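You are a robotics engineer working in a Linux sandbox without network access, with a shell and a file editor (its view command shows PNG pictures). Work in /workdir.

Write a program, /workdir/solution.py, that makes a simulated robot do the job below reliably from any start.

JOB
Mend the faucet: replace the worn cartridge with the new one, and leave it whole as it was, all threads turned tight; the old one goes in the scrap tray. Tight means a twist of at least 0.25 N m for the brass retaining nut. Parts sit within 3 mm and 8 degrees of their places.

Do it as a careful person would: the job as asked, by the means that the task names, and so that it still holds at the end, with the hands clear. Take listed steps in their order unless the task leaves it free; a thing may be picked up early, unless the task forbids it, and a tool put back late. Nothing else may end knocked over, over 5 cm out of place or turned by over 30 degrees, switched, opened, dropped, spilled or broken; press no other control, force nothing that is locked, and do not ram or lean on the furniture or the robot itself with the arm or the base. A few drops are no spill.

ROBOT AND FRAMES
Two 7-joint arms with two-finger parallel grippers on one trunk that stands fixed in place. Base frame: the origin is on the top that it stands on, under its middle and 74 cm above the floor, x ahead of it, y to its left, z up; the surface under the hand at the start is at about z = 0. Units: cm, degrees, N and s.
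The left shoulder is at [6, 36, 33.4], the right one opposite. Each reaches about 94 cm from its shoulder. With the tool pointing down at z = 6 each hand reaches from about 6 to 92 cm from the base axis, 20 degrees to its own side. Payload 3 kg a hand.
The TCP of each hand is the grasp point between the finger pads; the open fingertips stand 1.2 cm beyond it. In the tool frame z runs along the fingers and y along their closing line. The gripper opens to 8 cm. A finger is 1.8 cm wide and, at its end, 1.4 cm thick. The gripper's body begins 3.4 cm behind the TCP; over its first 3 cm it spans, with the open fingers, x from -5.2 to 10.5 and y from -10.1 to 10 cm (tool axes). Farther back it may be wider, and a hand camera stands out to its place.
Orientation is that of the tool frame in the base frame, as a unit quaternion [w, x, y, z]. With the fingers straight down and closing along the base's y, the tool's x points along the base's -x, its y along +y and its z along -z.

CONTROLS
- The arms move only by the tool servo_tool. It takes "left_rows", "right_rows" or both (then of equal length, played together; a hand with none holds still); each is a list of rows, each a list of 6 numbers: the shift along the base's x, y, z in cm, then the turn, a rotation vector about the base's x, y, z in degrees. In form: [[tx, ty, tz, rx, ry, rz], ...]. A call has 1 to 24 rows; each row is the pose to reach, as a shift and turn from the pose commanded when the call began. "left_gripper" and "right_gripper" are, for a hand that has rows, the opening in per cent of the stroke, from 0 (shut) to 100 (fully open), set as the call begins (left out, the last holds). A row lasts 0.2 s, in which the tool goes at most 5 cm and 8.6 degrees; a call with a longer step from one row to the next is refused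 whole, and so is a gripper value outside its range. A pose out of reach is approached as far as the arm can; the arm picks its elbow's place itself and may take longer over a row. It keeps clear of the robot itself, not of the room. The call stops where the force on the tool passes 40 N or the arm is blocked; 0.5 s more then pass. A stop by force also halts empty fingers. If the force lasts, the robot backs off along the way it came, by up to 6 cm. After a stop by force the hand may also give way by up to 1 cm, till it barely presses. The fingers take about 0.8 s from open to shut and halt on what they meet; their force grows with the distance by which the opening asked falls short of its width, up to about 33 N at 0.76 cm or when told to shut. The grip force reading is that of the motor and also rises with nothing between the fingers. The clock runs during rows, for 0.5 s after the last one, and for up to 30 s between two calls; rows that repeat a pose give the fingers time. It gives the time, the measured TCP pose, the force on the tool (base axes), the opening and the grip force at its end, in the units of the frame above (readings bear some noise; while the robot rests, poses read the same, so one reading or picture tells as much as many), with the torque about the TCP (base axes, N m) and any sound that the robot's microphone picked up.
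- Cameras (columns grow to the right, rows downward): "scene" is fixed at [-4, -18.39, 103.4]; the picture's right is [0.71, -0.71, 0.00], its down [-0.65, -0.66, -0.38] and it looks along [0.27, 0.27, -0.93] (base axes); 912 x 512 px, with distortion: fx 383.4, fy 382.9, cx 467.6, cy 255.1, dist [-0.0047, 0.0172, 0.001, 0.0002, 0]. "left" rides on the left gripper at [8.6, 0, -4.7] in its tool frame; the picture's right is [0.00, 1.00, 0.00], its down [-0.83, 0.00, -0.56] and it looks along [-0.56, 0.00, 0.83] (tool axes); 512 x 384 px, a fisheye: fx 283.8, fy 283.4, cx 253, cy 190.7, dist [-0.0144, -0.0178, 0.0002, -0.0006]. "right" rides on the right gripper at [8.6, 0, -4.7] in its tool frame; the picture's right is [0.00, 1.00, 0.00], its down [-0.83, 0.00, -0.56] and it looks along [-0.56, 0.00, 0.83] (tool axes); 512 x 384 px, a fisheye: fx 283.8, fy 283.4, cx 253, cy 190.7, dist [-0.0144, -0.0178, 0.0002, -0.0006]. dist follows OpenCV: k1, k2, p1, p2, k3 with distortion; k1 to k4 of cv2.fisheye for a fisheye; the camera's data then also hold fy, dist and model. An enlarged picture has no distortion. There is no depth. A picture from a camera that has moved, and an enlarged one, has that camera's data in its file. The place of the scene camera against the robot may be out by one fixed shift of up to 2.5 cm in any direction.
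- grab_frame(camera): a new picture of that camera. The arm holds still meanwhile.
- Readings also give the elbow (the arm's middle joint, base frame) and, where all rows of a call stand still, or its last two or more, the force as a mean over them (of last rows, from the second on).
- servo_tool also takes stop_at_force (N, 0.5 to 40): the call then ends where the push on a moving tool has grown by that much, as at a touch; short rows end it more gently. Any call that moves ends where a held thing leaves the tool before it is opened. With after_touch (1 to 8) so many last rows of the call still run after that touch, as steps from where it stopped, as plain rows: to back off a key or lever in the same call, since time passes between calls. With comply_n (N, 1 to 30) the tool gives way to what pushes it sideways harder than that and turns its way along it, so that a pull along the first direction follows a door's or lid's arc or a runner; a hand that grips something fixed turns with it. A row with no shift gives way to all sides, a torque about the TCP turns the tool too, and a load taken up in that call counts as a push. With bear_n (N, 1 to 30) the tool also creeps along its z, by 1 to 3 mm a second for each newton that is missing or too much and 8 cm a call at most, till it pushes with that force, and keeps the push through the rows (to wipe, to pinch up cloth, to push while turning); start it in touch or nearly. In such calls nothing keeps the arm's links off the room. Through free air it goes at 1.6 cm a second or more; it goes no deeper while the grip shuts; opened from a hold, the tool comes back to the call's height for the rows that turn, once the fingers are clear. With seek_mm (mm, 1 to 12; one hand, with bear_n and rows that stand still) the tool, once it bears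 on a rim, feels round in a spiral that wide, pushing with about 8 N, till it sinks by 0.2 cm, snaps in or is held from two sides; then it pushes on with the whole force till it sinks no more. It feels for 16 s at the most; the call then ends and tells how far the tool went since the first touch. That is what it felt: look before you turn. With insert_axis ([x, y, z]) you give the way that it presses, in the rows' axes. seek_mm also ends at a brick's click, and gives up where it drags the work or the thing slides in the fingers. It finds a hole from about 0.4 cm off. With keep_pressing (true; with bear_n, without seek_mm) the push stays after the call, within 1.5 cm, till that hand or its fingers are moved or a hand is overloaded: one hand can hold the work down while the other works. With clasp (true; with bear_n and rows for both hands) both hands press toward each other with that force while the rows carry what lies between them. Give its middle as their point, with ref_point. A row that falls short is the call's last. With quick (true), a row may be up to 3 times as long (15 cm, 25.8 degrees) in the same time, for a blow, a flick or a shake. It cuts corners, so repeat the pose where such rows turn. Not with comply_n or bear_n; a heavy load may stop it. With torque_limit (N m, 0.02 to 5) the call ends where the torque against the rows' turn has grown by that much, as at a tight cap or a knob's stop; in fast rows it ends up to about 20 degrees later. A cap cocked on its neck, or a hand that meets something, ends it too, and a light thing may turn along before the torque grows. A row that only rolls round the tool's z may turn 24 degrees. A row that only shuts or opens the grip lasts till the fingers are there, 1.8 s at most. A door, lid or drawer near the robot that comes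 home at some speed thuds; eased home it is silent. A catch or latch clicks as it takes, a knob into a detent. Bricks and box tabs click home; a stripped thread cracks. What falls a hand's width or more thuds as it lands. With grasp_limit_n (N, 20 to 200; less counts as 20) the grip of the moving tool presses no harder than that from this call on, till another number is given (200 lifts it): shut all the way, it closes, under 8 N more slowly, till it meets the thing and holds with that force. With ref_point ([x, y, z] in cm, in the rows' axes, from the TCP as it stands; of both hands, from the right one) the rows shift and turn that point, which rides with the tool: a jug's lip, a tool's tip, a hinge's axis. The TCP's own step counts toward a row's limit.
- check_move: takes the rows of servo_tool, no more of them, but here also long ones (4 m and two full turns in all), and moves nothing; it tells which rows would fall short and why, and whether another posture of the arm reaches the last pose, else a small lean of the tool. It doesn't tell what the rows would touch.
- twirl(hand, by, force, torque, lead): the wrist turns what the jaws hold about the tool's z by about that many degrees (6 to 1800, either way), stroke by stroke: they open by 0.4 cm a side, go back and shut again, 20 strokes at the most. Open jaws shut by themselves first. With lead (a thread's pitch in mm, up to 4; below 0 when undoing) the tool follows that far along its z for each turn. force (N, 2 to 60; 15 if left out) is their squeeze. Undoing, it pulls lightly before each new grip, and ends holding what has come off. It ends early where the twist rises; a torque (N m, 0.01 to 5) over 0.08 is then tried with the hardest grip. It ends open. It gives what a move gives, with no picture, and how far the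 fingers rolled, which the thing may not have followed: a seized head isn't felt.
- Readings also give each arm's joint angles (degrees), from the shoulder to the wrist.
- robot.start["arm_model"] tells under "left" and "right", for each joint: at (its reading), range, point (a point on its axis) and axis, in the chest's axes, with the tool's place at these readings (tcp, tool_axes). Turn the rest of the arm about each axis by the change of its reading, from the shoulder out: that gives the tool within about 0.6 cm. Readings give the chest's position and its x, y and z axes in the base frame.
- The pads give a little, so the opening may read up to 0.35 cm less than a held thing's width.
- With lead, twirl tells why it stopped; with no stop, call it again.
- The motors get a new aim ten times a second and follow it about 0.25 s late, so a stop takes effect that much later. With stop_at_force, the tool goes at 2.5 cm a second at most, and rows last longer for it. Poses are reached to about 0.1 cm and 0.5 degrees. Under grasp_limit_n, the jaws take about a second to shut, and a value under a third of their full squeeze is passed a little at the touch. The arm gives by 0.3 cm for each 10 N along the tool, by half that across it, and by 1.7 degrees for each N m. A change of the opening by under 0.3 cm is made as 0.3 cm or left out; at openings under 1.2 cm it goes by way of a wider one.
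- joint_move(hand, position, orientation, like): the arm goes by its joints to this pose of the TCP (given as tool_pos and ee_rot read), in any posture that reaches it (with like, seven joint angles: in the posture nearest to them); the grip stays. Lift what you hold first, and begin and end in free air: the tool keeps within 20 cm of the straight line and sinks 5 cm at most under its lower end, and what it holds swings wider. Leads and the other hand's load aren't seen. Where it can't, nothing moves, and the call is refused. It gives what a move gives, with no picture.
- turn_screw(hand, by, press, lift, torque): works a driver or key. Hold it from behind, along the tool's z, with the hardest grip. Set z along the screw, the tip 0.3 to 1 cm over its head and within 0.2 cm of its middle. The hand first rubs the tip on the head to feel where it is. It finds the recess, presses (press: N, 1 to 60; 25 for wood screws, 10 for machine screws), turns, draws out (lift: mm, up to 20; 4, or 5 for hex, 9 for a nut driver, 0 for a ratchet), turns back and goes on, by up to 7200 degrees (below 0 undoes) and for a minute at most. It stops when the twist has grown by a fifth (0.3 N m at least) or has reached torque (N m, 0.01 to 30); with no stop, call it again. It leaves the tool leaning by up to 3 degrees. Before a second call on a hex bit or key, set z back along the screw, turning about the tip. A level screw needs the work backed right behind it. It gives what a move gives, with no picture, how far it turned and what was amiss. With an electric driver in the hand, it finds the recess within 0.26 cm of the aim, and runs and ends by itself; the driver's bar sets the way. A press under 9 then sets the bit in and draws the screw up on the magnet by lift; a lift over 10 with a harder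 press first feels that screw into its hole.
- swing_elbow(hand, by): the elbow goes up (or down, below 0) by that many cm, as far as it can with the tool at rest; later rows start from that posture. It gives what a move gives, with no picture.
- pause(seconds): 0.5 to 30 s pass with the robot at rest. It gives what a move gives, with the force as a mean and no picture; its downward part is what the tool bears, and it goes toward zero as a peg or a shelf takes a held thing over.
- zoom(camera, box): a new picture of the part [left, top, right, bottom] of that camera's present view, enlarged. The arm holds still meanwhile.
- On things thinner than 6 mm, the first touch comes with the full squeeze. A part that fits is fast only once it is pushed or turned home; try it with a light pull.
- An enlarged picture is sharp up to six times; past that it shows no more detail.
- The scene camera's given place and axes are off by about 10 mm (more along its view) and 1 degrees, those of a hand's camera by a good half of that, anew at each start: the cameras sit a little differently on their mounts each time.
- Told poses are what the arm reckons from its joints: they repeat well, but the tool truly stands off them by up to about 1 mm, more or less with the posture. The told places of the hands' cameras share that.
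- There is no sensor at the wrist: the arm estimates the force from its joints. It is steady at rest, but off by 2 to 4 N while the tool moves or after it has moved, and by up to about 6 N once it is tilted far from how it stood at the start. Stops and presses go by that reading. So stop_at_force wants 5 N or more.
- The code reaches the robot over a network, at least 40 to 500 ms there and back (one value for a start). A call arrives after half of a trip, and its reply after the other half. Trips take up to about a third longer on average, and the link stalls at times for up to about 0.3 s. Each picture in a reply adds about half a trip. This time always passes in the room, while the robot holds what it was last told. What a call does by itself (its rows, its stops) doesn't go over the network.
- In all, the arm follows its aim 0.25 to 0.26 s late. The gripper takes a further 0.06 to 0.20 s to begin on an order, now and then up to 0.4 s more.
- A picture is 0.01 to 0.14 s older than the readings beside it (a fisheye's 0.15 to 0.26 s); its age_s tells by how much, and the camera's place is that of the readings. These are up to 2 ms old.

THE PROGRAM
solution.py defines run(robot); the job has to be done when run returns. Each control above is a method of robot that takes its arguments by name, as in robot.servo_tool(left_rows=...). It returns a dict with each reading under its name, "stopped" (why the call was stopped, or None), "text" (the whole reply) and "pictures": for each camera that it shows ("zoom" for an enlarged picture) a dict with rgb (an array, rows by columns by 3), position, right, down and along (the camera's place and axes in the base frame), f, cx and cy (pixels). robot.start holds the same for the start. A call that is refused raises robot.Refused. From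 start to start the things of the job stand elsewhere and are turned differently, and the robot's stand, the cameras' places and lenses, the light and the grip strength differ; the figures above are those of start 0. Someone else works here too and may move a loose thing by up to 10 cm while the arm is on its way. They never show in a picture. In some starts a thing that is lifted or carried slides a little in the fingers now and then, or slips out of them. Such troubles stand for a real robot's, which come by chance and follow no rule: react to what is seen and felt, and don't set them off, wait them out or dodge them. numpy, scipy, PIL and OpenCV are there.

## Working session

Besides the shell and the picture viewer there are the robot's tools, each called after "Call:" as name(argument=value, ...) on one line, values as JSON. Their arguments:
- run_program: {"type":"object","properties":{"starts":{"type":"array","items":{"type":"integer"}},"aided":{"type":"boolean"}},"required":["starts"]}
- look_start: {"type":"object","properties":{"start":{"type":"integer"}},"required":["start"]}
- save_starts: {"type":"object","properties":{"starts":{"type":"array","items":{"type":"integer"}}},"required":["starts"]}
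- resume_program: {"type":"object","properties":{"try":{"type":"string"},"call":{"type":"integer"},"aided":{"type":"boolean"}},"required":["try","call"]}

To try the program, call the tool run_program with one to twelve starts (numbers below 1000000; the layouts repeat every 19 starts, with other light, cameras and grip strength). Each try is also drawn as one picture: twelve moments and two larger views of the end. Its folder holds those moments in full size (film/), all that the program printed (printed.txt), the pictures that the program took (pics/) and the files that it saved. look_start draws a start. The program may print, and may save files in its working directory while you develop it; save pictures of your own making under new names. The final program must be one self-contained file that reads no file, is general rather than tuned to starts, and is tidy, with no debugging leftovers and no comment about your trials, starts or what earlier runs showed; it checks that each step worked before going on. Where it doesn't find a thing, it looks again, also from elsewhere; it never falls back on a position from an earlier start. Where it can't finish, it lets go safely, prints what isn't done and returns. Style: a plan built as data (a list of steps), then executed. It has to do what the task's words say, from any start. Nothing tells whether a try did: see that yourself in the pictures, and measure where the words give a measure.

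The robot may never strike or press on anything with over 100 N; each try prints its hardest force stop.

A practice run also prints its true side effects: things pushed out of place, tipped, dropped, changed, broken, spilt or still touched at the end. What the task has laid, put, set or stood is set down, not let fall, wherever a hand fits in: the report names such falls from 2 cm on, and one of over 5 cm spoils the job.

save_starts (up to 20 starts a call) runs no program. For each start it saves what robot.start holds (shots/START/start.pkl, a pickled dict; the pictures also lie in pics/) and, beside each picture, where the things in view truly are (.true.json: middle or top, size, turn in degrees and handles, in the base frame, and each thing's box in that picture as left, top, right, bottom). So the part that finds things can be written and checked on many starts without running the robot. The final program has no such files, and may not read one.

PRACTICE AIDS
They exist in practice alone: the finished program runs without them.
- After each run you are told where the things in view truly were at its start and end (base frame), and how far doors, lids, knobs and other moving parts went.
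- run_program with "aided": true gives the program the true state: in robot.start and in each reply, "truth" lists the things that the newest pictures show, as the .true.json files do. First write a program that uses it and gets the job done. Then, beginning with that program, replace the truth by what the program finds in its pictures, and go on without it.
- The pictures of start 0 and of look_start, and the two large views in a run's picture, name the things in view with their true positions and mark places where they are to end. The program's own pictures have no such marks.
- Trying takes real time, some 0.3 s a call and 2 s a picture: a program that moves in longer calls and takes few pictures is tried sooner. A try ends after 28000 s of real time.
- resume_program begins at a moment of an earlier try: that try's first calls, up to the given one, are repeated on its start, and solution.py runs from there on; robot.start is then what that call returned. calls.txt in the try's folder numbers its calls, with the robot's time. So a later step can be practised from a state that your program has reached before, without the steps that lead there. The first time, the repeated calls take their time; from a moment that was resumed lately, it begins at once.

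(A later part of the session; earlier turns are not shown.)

```bash
cd /workdir && ls && wc -l src/*.py && cat build.sh && cat allmock.sh
```

```text
allmock.sh
an1.py
an2.py
an3.py
build.sh
bundle.py
col.py
debug.py
dev.py
e.py
e1.py
e2.py
e3.py
e4.py
e5.py
ed.py
g2.out
kin.py
lg.sh
m0.txt
m1.txt
meas.py
meas2.py
mock.out
mock.py
pics
resume.py
runs
s0.txt
s1.txt
sheet.py
shots
show.py
solution.py
sp.pkl
src
src_v1
src_v2
src_v3
start0
stop.py
t1.py
t_back.py
t_c.py
t_f.py
t_g.py
t_g2.py
t_h.py
t_l.py
t_map.py
t_probe.py
t_probe2.py
t_probe3.py
t_probe4.py
t_s.py
t_survey.py
t_u.py
t_v.py
t_why.py
v
x1.py
x2.py
x3.py
x_drop.py
x_hand.py
x_probe.py
x_spout.py
xlib.py
   16 src/a_head.py
  211 src/b_geom.py
  218 src/c_vision.py
  147 src/d_things.py
  260 src/e_arm.py
  147 src/f_routes.py
  241 src/g_eyes.py
  217 src/h_grasps.py
  409 src/i_job.py
 1866 total
#!/bin/sh
# build.sh [d [extra.py]] : d adds the debug suffix
cd /workdir; cat src/[a-z]_*.py > solution.py
if [ "$1" = d ]; then cat debug.py >> solution.py; [ -n "$2" ] && cat "$2" >> solution.py; fi
python3 -c "import solution"; wc -l solution.py
cd /workdir; export OMP_NUM_THREADS=1 OPENBLAS_NUM_THREADS=1
python3 mock.py 0 1 2 3 4 5 6 7 8 9 > m0.txt 2>&1 &
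python3 mock.py 10 11 12 13 14 15 16 17 18 > m1.txt 2>&1; wait; cat m0.txt m1.txt
```

```bash
cd /workdir && cat src/a_head.py src/b_geom.py src/d_things.py
```

```text
"""Replace the faucet's worn cartridge.

The parts are known by their shapes. The hand cameras are calibrated on the dots of the lever, every part is
found and measured in their pictures before it is gripped and again in the fingers, and every move is
checked against a model of the room and by the robot's own reach test.
"""
import re
from collections import namedtuple
from copy import copy
from functools import lru_cache
from itertools import islice, product, takewhile

import cv2
import numpy as np
from scipy.optimize import least_squares
from scipy.spatial.transform import Rotation


# ---------------------------------------------------------------- poses and shapes (cm, degrees)

UP = np.array([0.0, 0.0, 1.0])


def vec(*values):
    return np.array(values, float)


def unit(v):
    return v / np.maximum(np.linalg.norm(v, axis=-1, keepdims=True), 1e-9)


def turn(rx=0.0, ry=0.0, rz=0.0):
    return Rotation.from_rotvec([rx, ry, rz], degrees=True).as_matrix()


def turn_of(matrix):
    return Rotation.from_matrix(matrix).as_rotvec(degrees=True)


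def bearing(v):
    return float(np.degrees(np.arctan2(v[1], v[0])))


def wrap(angle, period=360.0):
    return (angle + period / 2) % period - period / 2


class Pose:
    """A rigid placement: the place p and the matrix R of the axes."""

    def __init__(self, p=(0, 0, 0), R=None):
        self.p = np.array(p, float)
        self.R = np.eye(3) if R is None else np.array(R, float)

    def __mul__(self, other):
        return Pose(self(other.p), self.R @ other.R)

    def __call__(self, points):
        return np.asarray(points, float) @ self.R.T + self.p

    def local(self, points):
        return (np.asarray(points, float) - self.p) @ self.R

    def inverse(self):
        return Pose(-self.p @ self.R, self.R.T)

    def moved(self, shift):
        return Pose(self.p + shift, self.R)

    @property
    def yaw(self):
        return bearing(self.R[:, 0])

    @property
    def lean(self):
        return float(np.degrees(np.arccos(np.clip(self.R[2, 2], -1, 1))))


def spread(a, b, pitch):
    """Points at about the given pitch on the line from a to b, and the line's direction at each."""
    count = max(1, int(np.linalg.norm(b - a) / pitch))
    share = (np.arange(count)[:, None] + 0.5) / count
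    return a + share * (b - a), np.tile(unit(b - a), (count, 1))


def joined(pairs):
    return tuple(np.concatenate(column) for column in zip(*pairs))


class Lathe:
    """A body turned about the z axis of its frame, round or with flat sides.

    The section is the polygon of its (radius, z) corners, given anticlockwise.
    """

    def __init__(self, *section, sides=0, frame=None):
        self.corners = np.array(section, float)
        self.runs = np.roll(self.corners, -1, axis=0) - self.corners
        self.outward = unit(self.runs)[:, ::-1] * [1, -1]
        self.surface = 2 * self.corners[:, 0] + self.runs[:, 0] > 0
        self.sides, self.frame = sides, frame or Pose()

    def gap(self, points):
        """About how far the points lie outside of it (below 0: inside)."""
        q = self.frame.local(points)
        r, z = np.hypot(q[..., 0], q[..., 1]), q[..., 2]
        if self.sides:
            half = np.pi / self.sides
            r = r * np.cos(np.arctan2(q[..., 1], q[..., 0]) % (2 * half) - half) / np.cos(half)
        nearest, inside = np.full(r.shape, np.inf), np.zeros(r.shape, bool)
        for (r0, z0), (dr, dz) in zip(self.corners[self.surface], self.runs[self.surface]):
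            share = np.clip(((r - r0) * dr + (z - z0) * dz) / (dr * dr + dz * dz), 0, 1)
            nearest = np.minimum(nearest, (r - r0 - share * dr) ** 2 + (z - z0 - share * dz) ** 2)
            if dz:
                inside ^= ((z0 > z) != (z0 + dz > z)) & (r < r0 + (z - z0) * dr / dz)
        return np.where(inside, -1, 1) * np.sqrt(nearest)

    def rim(self, radius, z, pitch):
        a = np.linspace(0, 2 * np.pi, self.sides or max(8, int(2 * np.pi * radius / pitch)), endpoint=False)
        points = np.c_[radius * np.cos(a), radius * np.sin(a), np.full(len(a), z)]
        if self.sides:
            return joined(spread(c, d, pitch) for c, d in zip(points, np.roll(points, -1, axis=0)))
        return points, np.c_[-np.sin(a), np.cos(a), 0 * a]

    def edges(self, eye, pitch):
        """Points and directions of its sharp rims and of its outline as seen from the eye."""
        eye, found = self.frame.local(eye), []
        away = np.hypot(eye[0], eye[1])
        for i, ((r, z), (dr, dz)) in enumerate(zip(self.corners, self.runs)):
            if r:
                points, along = self.rim(r, z, pitch)
                sight = np.c_[points[:, :2] @ eye[:2] / r - r, eye[2] - points[:, 2]]
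                before, after = self.outward[i - 1], self.outward[i]
                keep = (before @ after < 0.6) | ((sight @ before > 0) != (sight @ after > 0))
                found.append((points[keep], along[keep]))
            level = r + dr * (eye[2] - z) / dz if self.surface[i] and dz > 0 else np.inf
            for side in (-1, 1) if abs(level) < away else ():
                a = np.arctan2(eye[1], eye[0]) + side * np.arccos(level / away)
                if self.sides:
                    a = np.round(a * self.sides / (2 * np.pi)) * 2 * np.pi / self.sides
                out = vec(np.cos(a), np.sin(a), 0)
                found.append(spread(r * out + z * UP, (r + dr) * out + (z + dz) * UP, pitch))
        points, along = joined(found)
        return self.frame(points), along @ self.frame.R.T

    def skin(self, pitch):
        """Points all over its surface."""
        rims = [self.rim(max(r, 0.01), z, pitch)[0] for corner, run in zip(self.corners[self.surface], self.runs[self.surface])
                for r, z in np.linspace(corner, corner + run, 2 + int(np.linalg.norm(run) / pitch))[:-1]]
        return self.frame(np.concatenate(rims))


def tube(z0, z1, radius, bore=0.0, **more):
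    return Lathe((bore, z0), (radius, z0), (radius, z1), (bore, z1), **more)


def rod(a, b, radius):
    across = np.cross(UP, unit(b - a))
    tip = np.degrees(np.arccos(unit(b - a)[2]))
    return tube(0, np.linalg.norm(b - a), radius, frame=Pose(a, turn(*unit(across) * tip)))


class Box:
    """A block between two corners, in a frame of its own."""

    def __init__(self, low, high, frame=None):
        low, high = vec(*low), vec(*high)
        self.half = abs(high - low) / 2
        self.frame = (frame or Pose()) * Pose((low + high) / 2)

    def gap(self, points):
        d = abs(self.frame.local(points)) - self.half
        return np.linalg.norm(np.maximum(d, 0), axis=-1) + np.minimum(d.max(axis=-1), 0)

    def edges(self, eye, pitch):
        found = []
        for axis, s, t in product(range(3), (-1, 1), (-1, 1)):
            ends = [self.frame(np.roll([e, s, t], axis) * self.half) for e in (-1, 1)]
            found.append(spread(*ends, pitch))
        return joined(found)

    def skin(self, pitch):
        grid = np.array(list(product(*(np.linspace(-h, h, 2 + int(2 * h / pitch)) for h in self.half))))
        return self.frame(grid[np.isclose(abs(grid), self.half).any(axis=1)])


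class Shape:
    """Pieces that make up one rigid thing; its skin is a cloud of points on them."""

    def __init__(self, *pieces, pitch=0.6):
        self.pieces = pieces
        self.skin = np.concatenate([piece.skin(pitch) for piece in pieces])
        self.low, self.high = self.skin.min(axis=0), self.skin.max(axis=0)


Solid = namedtuple("Solid", "shape pose")


def gap_to(solids, points, limit=5.0):
    """The distance of each point from the nearest of the solids, up to the limit."""
    gaps = np.full(np.shape(points)[:-1], float(limit))
    for shape, pose in solids:
        q = pose.local(points)
        near = ((q > shape.low - limit) & (q < shape.high + limit)).all(axis=-1)
        if near.any():
            gaps[near] = np.min([gaps[near]] + [piece.gap(q[near]) for piece in shape.pieces], axis=0)
    return gaps


def in_sight(points, eye, solids):
    """Which of the points none of the solids hides from the eye."""
    centre, seen = points.mean(axis=0), np.ones(len(points), bool)
    radius = np.linalg.norm(points - centre, axis=1).max() + 1
    steps = np.r_[np.arange(0.06, 0.7, 0.08), np.arange(0.7, 6, 0.25), np.arange(6, np.linalg.norm(eye - centre), 0.8)]
    core = centre + unit(eye - centre) * steps[:, None]
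    for solid in solids:
        near = steps[gap_to([solid], core, radius) < radius]
        if len(near) and seen.any():
            rays = points[seen, None] + unit(eye - points[seen])[:, None] * near[:, None]
            seen[seen] = (gap_to([solid], rays, 0.05) > -0.015).all(axis=1)
    return seen


def grid(span, step):
    """The points of a square grid about the origin, as rows of x, y and 0."""
    line = np.arange(-round(span / step), round(span / step) + 1) * step
    return np.stack([*np.meshgrid(line, line), np.zeros((len(line), len(line)))], axis=-1).reshape(-1, 3)


# ---------------------------------------------------------------- the things
# A part's frame has its origin in the middle of its underside and, once it is seated, the faucet's axes.

RED, BLUE, GREEN = (0.83, -0.11), (-0.29, 0.31), (-0.59, -0.53)
BRASS, BROWN, WOOD = (0.24, -0.55), (0.26, -0.3), (0.18, -0.33)

LEVER = Shape(Lathe((0, 0), (1.9, 0), (1.9, 1.85), (1.82, 2.08), (1.6, 2.2), (0, 2.2)),
              Box((-8.4, -0.62, 1.3), (-1.7, 0.62, 2.15)),
              *(tube(2.1, 2.21, 0.275, frame=Pose((0, y, 0))) for y in (-0.6, 0.6)))
DOME = Shape(Lathe((2.75, 0), (3.0, 0), (3.0, 2.17), (2.85, 2.55), (2.5, 2.9), (2.0, 3.1), (1.33, 3.1), (1.33, 2.8),
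                   (2.0, 2.8), (2.75, 2.2)))
NUT = Shape(Lathe((2.3, 0), (2.63, 0), (2.63, 2.5), (1.3, 2.5), (1.3, 2.1), (2.3, 2.1), sides=12))
RING = Shape(tube(0, 1.0, 1.82, 1.22))
TAB = Box((-2.15, -0.25, 1.75), (-1.6, 0.25, 2.3))
CARTRIDGE = Shape(tube(0, 2.6, 1.76), tube(2.6, 4.7, 1.16), Box((-0.5, -0.5, 4.7), (0.5, 0.5, 6.8)), TAB)
BLOCK = Box((-4.75, -7.5, 0), (4.75, 7.5, 2))
FAUCET = Shape(BLOCK, Box((-1, -9.5, 0), (1, 9.5, 0.4)), tube(2, 2.3, 3.22), tube(2.3, 8.4, 2.56),
               rod(vec(0, 0, 4.7), vec(7.5, -17.9, 12.3), 1.05), rod(vec(7.4, -17.7, 12.6), vec(8, -19.1, 9.6), 1.05))
BARREL = Shape(tube(8.4, 10.7, 2.25, 1.81), Box((-2.23, -0.35, 10.15), (-1.8, 0.35, 10.7)))
TRAY_FLOOR = Box((-5, -6, 0), (5, 6, 0.4))
TRAY = Shape(TRAY_FLOOR, *(Box((5 * s, -6, 0), (4.7 * s, 6, 3)) for s in (-1, 1)),
             *(Box((-5, 6 * s, 0), (5, 5.7 * s, 3)) for s in (-1, 1)))
PAGE = Pose((-9.65, 0, 0), turn(ry=30))
LEAFLET = Shape(Box((0, -21, 0), (0.02, 21, 30.6), PAGE), pitch=3)
ROUND_LEAFLET = Shape(Box((-0.7, -22, -1), (5, 22, 31.5), PAGE), Box((0, -22, 0), (10.5, 22, 18)), pitch=9)
WALLS = Shape(Box((48, -80, 0), (70, 80, 120)), Box((-50, 61, 0), (70, 80, 120)), pitch=99)
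DOTS_HEIGHT, DOTS_APART, DOT_AREA = 16.1, 1.2, 0.24
THREAD_PITCH_MM = 1.5

UPRIGHT, ON_SIDE, UPSIDE_DOWN = turn(), turn(rx=90), turn(rx=180)
ROLLED = (turn(ry=90), turn(ry=90) @ turn(rz=45))

# z: the TCP's height on the upright part; middle: where to hold it otherwise; cost: how much worse than others it is;
# flats: the turns that the fingers may have about the part, if it isn't round there; shoulder: the height of a wider
# piece below; x: how far off the part's axis it lies.
Grip = namedtuple("Grip", "z middle width cost flats shoulder x", defaults=(0, None, 0, 0))
STEM, NECK = Grip(6.1, 5.9, 1.0, 0, (0, 90, 180, 270), 4.7), Grip(4.0, 3.7, 2.3, 1.5, None, 2.6)
BODY, ENDS, FINGERTIPS = Grip(1.4, 1.1, 3.55, 3), Grip(3.4, 3.4, 6.8, 15), Grip(0, 0, 0)
HUB, HANDLE = Grip(1.4, 0.9, 3.8, 0, (180, 200, 160, 218, 142, 0, 20, 340, 38, 322)), Grip(1.7, 1.7, 1.24, 15, (180, 0), 0, -5)

# repeat: the turn after which it looks the same (0: round); ways: how it can lie; seat: its height in the faucet;
# mouth: the height at which it meets the close fit; guide: the thing that it is lined up with; plain: the share of its
# edges that one close look has to bear out.
Kind = namedtuple("Kind", "shape colour repeat ways seat mouth guide plain grips", defaults=(None,) * 5)
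NEW_CARTRIDGE = Kind(CARTRIDGE, BLUE, 360, (UPRIGHT, *ROLLED), 8.5, 10.7, "barrel", 0.5, [STEM, NECK, BODY, ENDS])
KINDS = {
    "lever": Kind(LEVER, None, 360, (UPRIGHT, UPSIDE_DOWN, ON_SIDE, ON_SIDE.T), 13.9, 15.3, "dome", 0.5, [HUB, HANDLE]),
    "dome": Kind(DOME, None, 0, (UPRIGHT, UPSIDE_DOWN, ON_SIDE), 10.4, 12.5, "nut", 0.52, [Grip(1.8, 1.1, 6.0)]),
    "nut": Kind(NUT, BRASS, 30, (UPRIGHT, UPSIDE_DOWN, ON_SIDE @ turn(rz=15)), 10.0, 11.2, "barrel", 0.68,
                [Grip(2.2, 1.2, 5.15, 0, range(15, 360, 30))]),
    "ring": Kind(RING, GREEN, 0, (UPRIGHT, ON_SIDE), 11.1, 13.2, "new cartridge", 0.65, [Grip(1.42, 0.5, 3.6)]),
    "new cartridge": NEW_CARTRIDGE,
    "worn cartridge": NEW_CARTRIDGE._replace(colour=BROWN),
    "faucet": Kind(FAUCET, WOOD, 360, (UPRIGHT,)),
    "barrel": Kind(BARREL, BRASS, 360, (UPRIGHT,)),
    "tray": Kind(TRAY, RED, 180, (UPRIGHT,)),
    "leaflet": Kind(LEAFLET, None, 360, (UPRIGHT,)),
}
STACK = ("worn cartridge", "ring", "nut", "dome", "lever")


def middle_of(shape):
    return (shape.low + shape.high) / 2 * UP


def core_of(shape):
    """The middle of a thing's main piece, or the foot of its axis if that piece isn't round."""
    main = shape.pieces[0]
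    return main.corners[:, 1].max() / 2 * UP if isinstance(main, Lathe) else np.zeros(3)


def resting(shape, R, point):
    """The shape turned by R, with that point of it over the origin and its lowest one at height 0."""
    return Pose(-R @ point * [1, 1, 0] - UP * (shape.skin @ R[2]).min(), R)


def rests(kind, way, step):
    """The poses of a thing that lies that way, turned about its core in steps that suit the given one."""
    pose = resting(kind.shape, way, core_of(kind.shape))
    period = kind.repeat if abs(way[2, 2]) > 0.5 else 360
    radius = np.linalg.norm(pose(kind.shape.skin)[:, :2], axis=1).max()
    count = max(1, int(np.ceil(np.radians(period) * radius / (3 * step))))
    return [Pose(R=turn(rz=period * k / count)) * pose for k in range(count)]


def cocked(kind):
    """The attitudes in which a part may have come to rest askew on the faucet."""
    tilts = range(15, {LEVER: 16, CARTRIDGE: 106}.get(kind.shape, 46), 15)
    spins = {LEVER: range(0, 360, 8), CARTRIDGE: (0, 45)}.get(kind.shape, (0,))
    return [turn(rz=side) @ turn(ry=tilt) @ turn(rz=spin) for tilt, spin in product(tilts, spins)
            for side in np.linspace(0, 360, int(22 * np.sin(np.radians(tilt))) + 1, endpoint=False)]


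class Room:
    """What stands on the bench, as far as it is known, and the robot's own fixed parts."""

    def __init__(self):
        foot = Shape(tube(0, 7, 4.5), Box((-13, -2.8, 6.5), (7.4, 2.8, 9.2)), pitch=3)
        pole = Shape(rod(9 * UP, vec(-16.5, 0, 89), 2.2), pitch=3)
        base = Shape(Box((-15, -9, 0), (7.2, 9, 2.5)), tube(0, 21, 9.3), tube(21, 40, 7), pitch=3)
        self.fixed = [Solid(shape, Pose()) for shape in (foot, pole)]
        self.fixed += [Solid(base, Pose((6, y, 0))) for y in (-36, 36)]
        self.poses = {}

    def solid(self, name):
        return Solid(ROUND_LEAFLET if name == "leaflet" else KINDS[name].shape, self.poses[name])

    def solids(self, *without):
        walls = [Solid(WALLS, Pose(self.poses["faucet"].p))] if "faucet" in self.poses else []
        return self.fixed + walls + [self.solid(name) for name in self.poses if name not in without]

    def things(self, *without):
        """The solids whose shapes are true enough to tell their edges in a picture."""
        return [self.solid(name) for name in self.poses if name not in ("leaflet", *without)]

    def middle(self, name):
        return self.poses[name](middle_of(KINDS[name].shape))

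    def core(self, name):
        return self.poses[name](core_of(KINDS[name].shape))

    def ground(self, places):
        """The height of what a part would lie on at each place."""
        heights = np.zeros(len(places))
        for name, slab in (("faucet", BLOCK), ("tray", TRAY_FLOOR)):
            if name in self.poses:
                over = slab.gap(self.poses[name].local(places) * [1, 1, 0] + 0.2 * UP) < 0
                heights[over] = 2 * slab.half[2]
        return heights

    def grounded(self, name, pose):
        """The pose at the height at which the part's main piece lies on what is under it."""
        points = pose(KINDS[name].shape.pieces[0].skin(0.3))
        return pose.moved((self.ground(points.mean(axis=0)[None])[0] - points[:, 2].min()) * UP)

    def seat(self, name):
        return self.poses["faucet"].moved(KINDS[name].seat * UP)

    def on_faucet(self, name):
        offset = self.middle(name) - self.poses["faucet"].p
        return np.hypot(*offset[:2]) < 4 and offset[2] > 8

    def in_tray(self, name):
        points = self.poses["tray"].local(self.poses[name](KINDS[name].shape.skin))
        return (abs(points[:, :2]) < TRAY_FLOOR.half[:2] + 0.3).all() and points[:, 2].min() < 1.2
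```

```bash
cd /workdir && cat src/e_arm.py src/f_routes.py
```

```text
# ---------------------------------------------------------------- the arms

DOWN = turn(ry=180)
HIGH = 38.0
HAND = Shape(Box((-1.9, -10.1, -5.5), (1.9, 10.1, -3.5)), Box((-3.0, -10.3, -10.4), (3.0, 10.3, -5.5)),
             Box((7.6, -1.4, -7.8), (10.7, 1.4, -4.2)), Box((3, -0.6, -9.8), (8, 0.6, -6)),
             Box((-5.2, -1.8, -8.8), (-3, 1.8, -4.7)), pitch=1.0)
WRIST = Shape(tube(-28, -10.4, 5.0), Box((-3.3, -9.5, -16), (3.3, 9.5, -10.4)), pitch=2.0)
FOREARM = Shape(tube(-5.5, 12.5, 5, frame=Pose(R=turn(rx=-90))), Box((-4, 3, -11), (4, 11.5, 0)),
                Box((-4, -3, -18), (4, 9.5, -11)), tube(-30, -18, 6), pitch=3)
ELBOW = Shape(tube(-11, 11, 6.5, frame=Pose(R=turn(rx=90))), pitch=4)
SHOULDER = ((0, -13), (5, -13), (5, -4), (8, 0), (8, 10), (5, 13), (0, 13))

# Each link as its offset across and its length along the arm; the ranges of the joints, less a margin.
UPPER_ARM, LOWER_ARM, TOOL_LINK = (8.25, 31.6), (-8.25, 38.4), (-8.8, 20.7)
LOWEST, HIGHEST = vec(-158, -94, -158, 40, -150, -28, -202), vec(158, 94, 158, 171, 150, 172, 112)
MIDDLE = (LOWEST + HIGHEST) / 2
CM_PER_DEGREE = vec(1.0, 1.0, 1.0, 0.8, 0.4, 0.5, 0.25)


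class Setback(Exception):
    """Something didn't go as it should; the step may be tried again."""


class Refusal(Setback):
    """The robot wouldn't do what was asked, and nothing has moved."""


@lru_cache(maxsize=None)
def fingers(width):
    return Shape(*(box for s in (-1, 1) for box in (
        Box((-0.9, s * width / 2, -0.8), (0.9, s * (width / 2 + 1.4), 1.2)),
        Box((-1.1, s * (width / 2 + 0.8), -3.5), (1.1, s * (width / 2 + 2.6), -0.8)))))


def tilt_between(a, b):
    """The shortest turn from the direction a to the direction b, as a rotation vector."""
    return unit(np.cross(a, b)) * np.degrees(np.arccos(np.clip(a @ b, -1, 1)))


def corner(a, b, opposite):
    """The angle between two sides of a triangle, in radians."""
    return np.arccos(np.clip((a * a + b * b - opposite * opposite) / (2 * a * b), -1, 1))


def dense(way, step, degrees=8.0):
    """The poses after the way's first one, on straight lines through its others, in steps no longer than given."""
    poses = []
    for a, b in zip(way, way[1:]):
        shift, swing = b.p - a.p, turn_of(b.R @ a.R.T)
        count = max(1, int(np.ceil(max(np.linalg.norm(shift) / step, np.linalg.norm(swing) / degrees))))
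        poses += [Pose(a.p + share * shift, turn(*(share * swing)) @ a.R) for share in np.arange(1, count + 1) / count]
    return poses


class Arm:
    """One arm with its gripper and camera. It keeps its pose, and the pose of what it holds in the tool frame."""

    def __init__(self, robot, side):
        self.robot, self.side = robot, side
        self.sign = 1 if side == "right" else -1
        self.shoulder = vec(6, -36 * self.sign, 33.4)
        self.wide = View(robot.start["pictures"][side])
        self.mount, self.grey, self.lenses = Pose(), (0, 0), []
        self.held = self.grasp = self.gripped = self.exit = None
        self.barred = []
        self.read(robot.start)
        self.pose = self.measured
        self.place_lens(self.wide.told)
        self.choose_rest(-38 * self.sign)

    def read(self, reply):
        self.reply = reply
        self.width, self.angles = reply[self.side + "_width"], vec(*reply[self.side + "_joint angles"])
        w, x, y, z = reply[self.side + "_ee_rot"]
        self.measured = Pose(reply[self.side + "_tool_pos"], Rotation.from_quat([x, y, z, w]).as_matrix())

    def place_lens(self, told):
        """Average the camera's told place on the tool; from it, a picture tells the tool's pose without noise."""
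        self.lenses.append(self.measured.inverse() * told)
        self.lens = Pose(np.mean([lens.p for lens in self.lenses], axis=0),
                         Rotation.from_matrix([lens.R for lens in self.lenses]).mean().as_matrix())

    def look(self, point=None, radius=None):
        """A picture, once the arm has settled; with a point, an enlarged one of what lies within the radius about it."""
        self.order(self.robot.pause, seconds=0.5)
        if point is None:
            picture = self.robot.grab_frame(camera=self.side)["pictures"][self.side]
        else:
            self.wide.pose = self.pose * self.lens * self.mount
            half = np.clip(radius * self.wide.scale(point), 43, 180)
            centre = np.clip(self.wide.project(point), half, self.wide.size - 1 - half)
            box = np.r_[centre - half, centre + half].tolist()
            picture = self.robot.zoom(camera=self.side, box=box)["pictures"]["zoom"]
        self.place_lens(camera_of(picture))
        self.pose = camera_of(picture) * self.lens.inverse()
        own = [Solid(fingers(round(self.width, 1)), self.pose), Solid(Shape(HAND.pieces[0], pitch=9), self.pose)]
        return View(picture, self.mount, self.grey, own + ([self.load()] if self.held else []))

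    def load(self):
        return Solid(KINDS[self.held].shape, self.pose * self.grasp)

    def cargo(self):
        """What it holds as a solid in the tool frame, or None."""
        return Solid(KINDS[self.held].shape, self.grasp) if self.held else None

    def holds(self):
        return self.held is not None and self.width > self.gripped - 0.5

    def links(self, angles):
        """The frames of the elbow, of the forearm at the wrist, and of the tool at these joint angles."""
        j1, j2, j3, j4, j5, j6, j7 = angles * self.sign ** np.arange(1, 8)
        upper_arm = Pose(self.shoulder, turn(rz=j1) @ turn(ry=j2) @ turn(rz=j3))
        elbow = upper_arm * Pose((UPPER_ARM[0], 0, UPPER_ARM[1]), turn(ry=j4))
        wrist = elbow * Pose((LOWER_ARM[0], 0, LOWER_ARM[1]), turn(rz=j5))
        return elbow, wrist, wrist * Pose(R=turn(ry=j6)) * Pose((TOOL_LINK[0], 0, TOOL_LINK[1]), turn(rz=j7))

    def joints(self, pose):
        """The joint angles that reach the pose with the elbow on top, or None. The last joint's range is scanned."""
        j7 = np.radians(np.arange(LOWEST[6], HIGHEST[6]))
        cos, sin = np.cos(j7)[:, None], self.sign * np.sin(j7)[:, None]
        x6, y6, z6 = cos * pose.R[:, 0] - sin * pose.R[:, 1], sin * pose.R[:, 0] + cos * pose.R[:, 1], pose.R[:, 2]
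        out = pose.p - TOOL_LINK[0] * x6 - TOOL_LINK[1] * z6 - self.shoulder
        span, upper, lower = np.linalg.norm(out, axis=1), np.hypot(*UPPER_ARM), np.hypot(*LOWER_ARM)
        j1, slope = np.arctan2(out[:, 1], out[:, 0]), np.arccos(out[:, 2] / span)
        j2 = slope - corner(span, upper, lower) - np.arctan2(*UPPER_ARM)
        j24 = slope + corner(span, lower, upper) - np.arctan2(*LOWER_ARM)
        y4 = np.c_[-np.sin(j1), np.cos(j1), 0 * j1]
        z4 = np.c_[np.cos(j1) * np.sin(j24), np.sin(j1) * np.sin(j24), np.cos(j24)]
        j5 = np.arctan2((np.cross(y4, y6) * z4).sum(axis=1), (y4 * y6).sum(axis=1))
        j6 = np.arctan2(-(x6 * z4).sum(axis=1), z4 @ z6)
        angles = np.degrees(np.c_[self.sign * j1, j2, 0 * j1, j24 - j2, self.sign * j5, j6, j7])
        skew = (y6 * z4).sum(axis=1)
        fits = (skew[:-1] * skew[1:] <= 0) & ((angles >= LOWEST) & (angles <= HIGHEST)).all(axis=1)[:-1]
        return min(angles[:-1][fits], key=lambda found: abs(found[4]), default=None)

    def strain(self, pose):
        """How awkward the pose is for the arm: 0 if it is easy, infinite if it is out of reach."""
        angles = self.joints(pose)
        if angles is None:
            return np.inf
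        margins = np.minimum(angles - LOWEST, HIGHEST - angles)
        return max(0, 12 - margins[3]) / 3 + max(0, 45 - margins[6]) / 20 + max(0, abs(angles[4]) - 60) / 20

    def swing(self, pose):
        """How far the joint that has to turn most is from the pose."""
        angles = self.joints(pose)
        return np.inf if angles is None else abs(angles - self.angles).max()

    def body(self, frames, width, load=None):
        """Points on the arm with its links at these frames, and on the load, which is a solid in the tool frame."""
        elbow, wrist, tool = frames
        cloud = [fingers(round(width, 1)).skin, HAND.skin, WRIST.skin] + ([load.pose(load.shape.skin)] if load else [])
        return np.r_[tool(np.concatenate(cloud)), wrist(FOREARM.skin * [1, self.sign, 1]), elbow(ELBOW.skin)]

    def body_at(self, pose, width, load=None):
        angles = self.joints(pose)
        return None if angles is None else self.body((*self.links(angles)[:2], pose), width, load)

    def goes_smoothly(self, a, b):
        """Whether the joints reach both of two near poses in the same posture."""
        ends = self.joints(a), self.joints(b)
        return all(end is not None for end in ends) and abs(ends[0] - ends[1]).max() < 25

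    def passage(self, stations, step):
        """The frames of the links as the joints go from station to station, about every step cm, or None."""
        ends = [self.angles if pose is self.pose else self.joints(pose) for pose in stations]
        if any(end is None for end in ends):
            return None
        return [self.links(angles) for a, b in zip(ends, ends[1:])
                for angles in np.linspace(a, b, 2 + int(np.max(abs(b - a) * CM_PER_DEGREE) / step))[1:]]

    def choose_rest(self, y):
        self.rest = Pose((45, y, HIGH + 17), turn(rz=45 * self.sign) @ DOWN)
        self.wait_at(self.rest)

    def wait_at(self, pose):
        """Set the solids that the arm makes for the other one while it waits at that pose."""
        angles = self.angles if pose is self.pose else self.joints(pose)
        elbow, wrist, _ = self.links(angles)
        housing = Lathe(*SHOULDER, frame=Pose(self.shoulder, turn(rz=angles[0]) @ turn(rx=90)))
        limbs = Shape(housing, rod(self.shoulder, elbow.p, 8), rod(elbow.p, wrist.p, 8), pitch=9)
        self.solids = [Solid(limbs, Pose()), Solid(FOREARM, wrist * Pose(R=np.diag([1, self.sign, 1])))]
        self.solids += [Solid(shape, pose) for shape in (WRIST, HAND, fingers(round(self.width, 1)))]

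    def rows(self, poses):
        rows, swing = [], np.zeros(3)
        for pose in poses:
            short = turn_of(pose.R @ self.pose.R.T)
            long = short - 360 * unit(short)
            swing = short if np.linalg.norm(short - swing) <= np.linalg.norm(long - swing) else long
            rows.append(np.r_[pose.p - self.pose.p, swing].tolist())
        return {self.side + "_rows": rows}

    def reaches(self, stations):
        """Whether the robot itself finds room for the arm all the way through the stations."""
        poses = [tool for _, _, tool in self.passage([self.pose, *stations], 22)]
        poses = poses[::-1 - len(poses) // 25][::-1]
        try:
            text = self.robot.check_move(**self.rows(poses))["text"]
        except self.robot.Refused:
            return False
        self.barred += [poses[int(row) - 1] for row in re.findall(r"\(row (\d+): the arm would meet", text)]
        return "every row is in reach" in text

    def is_barred(self, pose):
        """Whether the robot has found itself in the way at about that pose."""
        return any(np.linalg.norm(pose.p - bar.p) < 3 and np.sum(pose.R * bar.R) > 2.8 for bar in self.barred)

    def order(self, control, **arguments):
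        """Call one of the robot's controls and take the pose from its readings."""
        try:
            self.read(control(**arguments))
        except self.robot.Refused as refusal:
            raise Refusal(f"the robot refused: {refusal}") from refusal
        self.pose = self.measured
        if self.held and not self.holds():
            raise Setback(f"the {self.held} slipped")
        return self.reply

    def move(self, way, step=2.0, touch=None):
        """Follow the way. With touch (N), stop at a contact, and tell whether there was one."""
        poses = dense([self.pose, *way, way[-1]], step)
        guard = {"stop_at_force": touch} if touch else {}
        for first in range(0, len(poses), 22):
            rows = poses[first:first + 22]
            reply = self.order(self.robot.servo_tool, **self.rows(rows), **guard)
            if reply["stopped"] and touch:
                return True
            miss = np.linalg.norm(self.measured.p - rows[-1].p)
            if reply["stopped"] or miss > 2 or "out of reach" in reply["text"] and miss > 0.5:
                raise Setback(f"the {self.side} arm fell short: {reply['stopped'] or 'out of reach'}")
            self.pose = rows[-1] if miss < 0.3 else self.measured
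        return False

    def sweep(self, pose, keep_posture=False):
        """Go to the pose by the joints, as a rule so that the elbow ends on top; if that is refused, servo there."""
        x, y, z, w = Rotation.from_matrix(pose.R).as_quat().tolist()
        like = self.angles if keep_posture else self.joints(pose)
        try:
            stopped = self.order(self.robot.joint_move, hand=self.side, position=pose.p.tolist(),
                                 orientation=[w, x, y, z], like=like.tolist())["stopped"]
        except Refusal:
            arc = [] if keep_posture else [tool for _, _, tool in self.passage([self.pose, pose], 6)][:-1]
            stopped = self.move([*arc, pose], 3.0, 15)
        if stopped:
            raise Setback(f"the {self.side} arm was stopped on its way")

    def open(self, width):
        """Set the opening; 0 shuts the fingers on what lies between them."""
        pose = self.pose
        self.order(self.robot.servo_tool, **self.rows([pose]), **{self.side + "_gripper": min(100.0, width * 12.5)})
        self.pose = pose

    def press(self, force, seek=None):
        """Push down with that force; with seek (mm), feel round for the hole first."""
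        options = {"seek_mm": seek, "insert_axis": [0, 0, -1]} if seek else {}
        return self.order(self.robot.servo_tool, **self.rows([self.pose] * 8), bear_n=force, **options)


# ---------------------------------------------------------------- ways through the room

ROOMY, WIDE, NARROW = 2.4, 1.1, 0.25
TO_LIFT, TO_SET_DOWN = -0.4, 0.5


class Pilot:
    """Leads one arm at a time through the room, while the other one waits, as a rule at its rest."""

    def __init__(self, robot, room):
        self.room = room
        self.arms = [Arm(robot, side) for side in ("right", "left")]
        self.arm, self.trail, self.keep_out = self.arms[0], [], []

    def other(self, arm):
        return self.arms[arm is self.arms[0]]

    def clearance(self, arm, points, *without):
        """How near the points of an arm come to anything; none at all counts as touching."""
        if points is None:
            return 0.0
        solids = self.other(arm).solids + self.keep_out + self.room.solids(*without)
        return min(gap_to(solids, points, 2.5).min(), points[:, 2].min() + 0.13)

    def route(self, arm, start, goal, width, load=None):
        """The stations of a way that keeps clear of everything, or None.

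        If need be it leads over the faucet, or back to a station by which the arm has come.
        """
        way = self.hop(arm, start, goal, width, load)
        middle = Pose(self.room.poses["faucet"].p + vec(4, 0, 28), turn(rz=90 * arm.sign) @ DOWN)
        for station in [middle, *(self.trail if start is self.arm.pose else [])]:
            if way is None:
                second = self.hop(arm, station, goal, width, load)
                first = second and self.hop(arm, start, station, width, load)
                way = first and first + second
        return way

    def hop(self, arm, start, goal, width, load):
        """The stations of a low way up, across and down, or None. A tight start may be left, if it gets no tighter."""
        def gap(*stations):
            frames = arm.passage(stations, 2.0)
            if frames is None or any(arm.is_barred(tool) for _, _, tool in frames if np.linalg.norm(tool.p - start.p) > 6):
                return 0.0
            return self.clearance(arm, np.concatenate([arm.body(links, width, load) for links in frames]))

        least = min(WIDE - 0.3, gap(start, start) - 0.1)
        best, way = WIDE - 0.4, None
        for height in (0, *np.arange(min(start.p[2], goal.p[2]) + 3, HIGH, 4), HIGH):
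            up, over = (pose.moved((height - pose.p[2]) * UP) if height > pose.p[2] + 0.5 else pose for pose in (start, goal))
            across = gap(up, over)
            if across > best + 0.1 and gap(over, goal) > WIDE - 0.3 and gap(start, up) > least:
                best, way = across, [pose for pose in dict.fromkeys([up, over, goal]) if pose is not start]
            if best > ROOMY - 0.1:
                break
        return way

    def shaft(self, arm, pose, width, name, grasp, leeway):
        """The pose in free air from which the hand goes straight in to that one, or None if there is no room.

        On one of the two ways the fingers are open, and on the other they bring the part, which needs the leeway.
        """
        shape = KINDS[name].shape
        around = [Solid(shape, pose * grasp)]
        threaded = np.linalg.norm((pose * grasp).p[:2] - self.room.poses["faucet"].p[:2]) < 2.5
        across = unit(np.cross(UP, pose.R[:, 1]))
        slants = [-pose.R[:, 2]] * int(pose.R[2, 2] > -0.97) + [unit(UP + across), unit(UP - across)]
        for out in [UP] + slants * (not threaded):
            for rise in np.arange(0, 24, 1.0):
                here = pose.moved(rise * out)
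                hand = arm.body_at(here, width)
                gap = self.clearance(arm, hand, name)
                if gap < NARROW or arm.is_barred(here) or not arm.goes_smoothly(here, here.moved(2 * out)):
                    break
                free = gap_to(around, hand).min()
                carried = gap_to(self.room.solids(name), (here * grasp)(shape.skin), 2.5).min()
                if free < 0.15 or (rise and carried < leeway and not threaded):
                    break
                if rise >= 4 and min(gap, carried, free) > WIDE:
                    return here
        return None

    def use(self, arm):
        if arm is not self.arm:
            self.withdraw()
            self.arm, self.trail = arm, []

    def change_hands(self):
        """Go on with the other arm, while this one waits where it is."""
        self.arm.wait_at(self.arm.pose)
        self.arm, self.trail = self.other(self.arm), []

    def withdraw(self):
        arm = self.arm
        if np.linalg.norm(arm.pose.p - arm.rest.p) > 1 and not self.travel(arm.rest):
            self.rise()
            if not self.travel(arm.rest):
                raise Setback(f"the {arm.side} arm finds no way back")
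        arm.wait_at(arm.rest)

    def rise(self):
        """Go straight up, as far as it gets no tighter, to where the joints have room to swing."""
        arm = self.arm
        poses = [arm.pose.moved(lift * UP) for lift in np.arange(0, HIGH - 8 - arm.pose.p[2], 2)]
        gaps = [self.clearance(arm, arm.body_at(pose, arm.width, arm.cargo())) for pose in poses]
        free = list(takewhile(lambda gap: gap > np.clip(gaps[0] - 0.1, 0.1, WIDE), gaps[1:]))
        if free:
            arm.sweep(poses[len(free)], keep_posture=True)

    def travel(self, goal):
        """Go to the goal if there is a way that the arm can follow; tell whether it went."""
        arm = self.arm
        if abs(arm.angles[2]) > 40:
            self.rise()
        way = self.route(arm, arm.pose, goal, arm.width, arm.cargo())
        if way is None or not arm.reaches(way):
            return False
        self.trail = [arm.pose, *way[:-1]][::-1]
        for station in way:
            arm.sweep(station)
        return True

    def viewpoint(self, arm, point, distance, slant, yaw):
        """The upright tool pose whose camera sees the point from that distance and slant, on the side set by yaw."""
        R = turn(rz=yaw) @ DOWN
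        eye = point + distance * turn(rz=yaw) @ turn(ry=-slant) @ UP
        return Pose(eye - R @ arm.lens.p, R)

    def face(self, point, distance, slant, name=None, unlike=()):
        """Bring a camera to see the point, from another side than the poses in unlike; tell whether one got there."""
        choices = []
        for arm, further, yaw in product(self.arms, (0, 8, 16), range(0, 360, 30)):
            pose = self.viewpoint(arm, point, distance + further, slant, yaw)
            alike = sum(np.linalg.norm(turn_of(pose.R @ other.R.T)) < 80 for other in unlike)
            choices.append((arm.strain(pose) + arm.swing(pose) / 120 + further / 3 + 3 * (arm is not self.arm) + 6 * alike, arm, pose))
        targets = point + grid(1.5, 1.5)
        targets = targets[gap_to(self.room.solids(name), targets) > 0.1]
        for cost, arm, pose in sorted(choices, key=lambda choice: choice[0]):
            if cost == np.inf or self.clearance(arm, arm.body_at(pose, arm.width)) < WIDE:
                continue
            if not len(targets) or in_sight(targets, (pose * arm.lens).p, self.room.solids(name)).mean() > 0.75:
                self.use(arm)
                if self.travel(pose):
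                    return True
        return False
```

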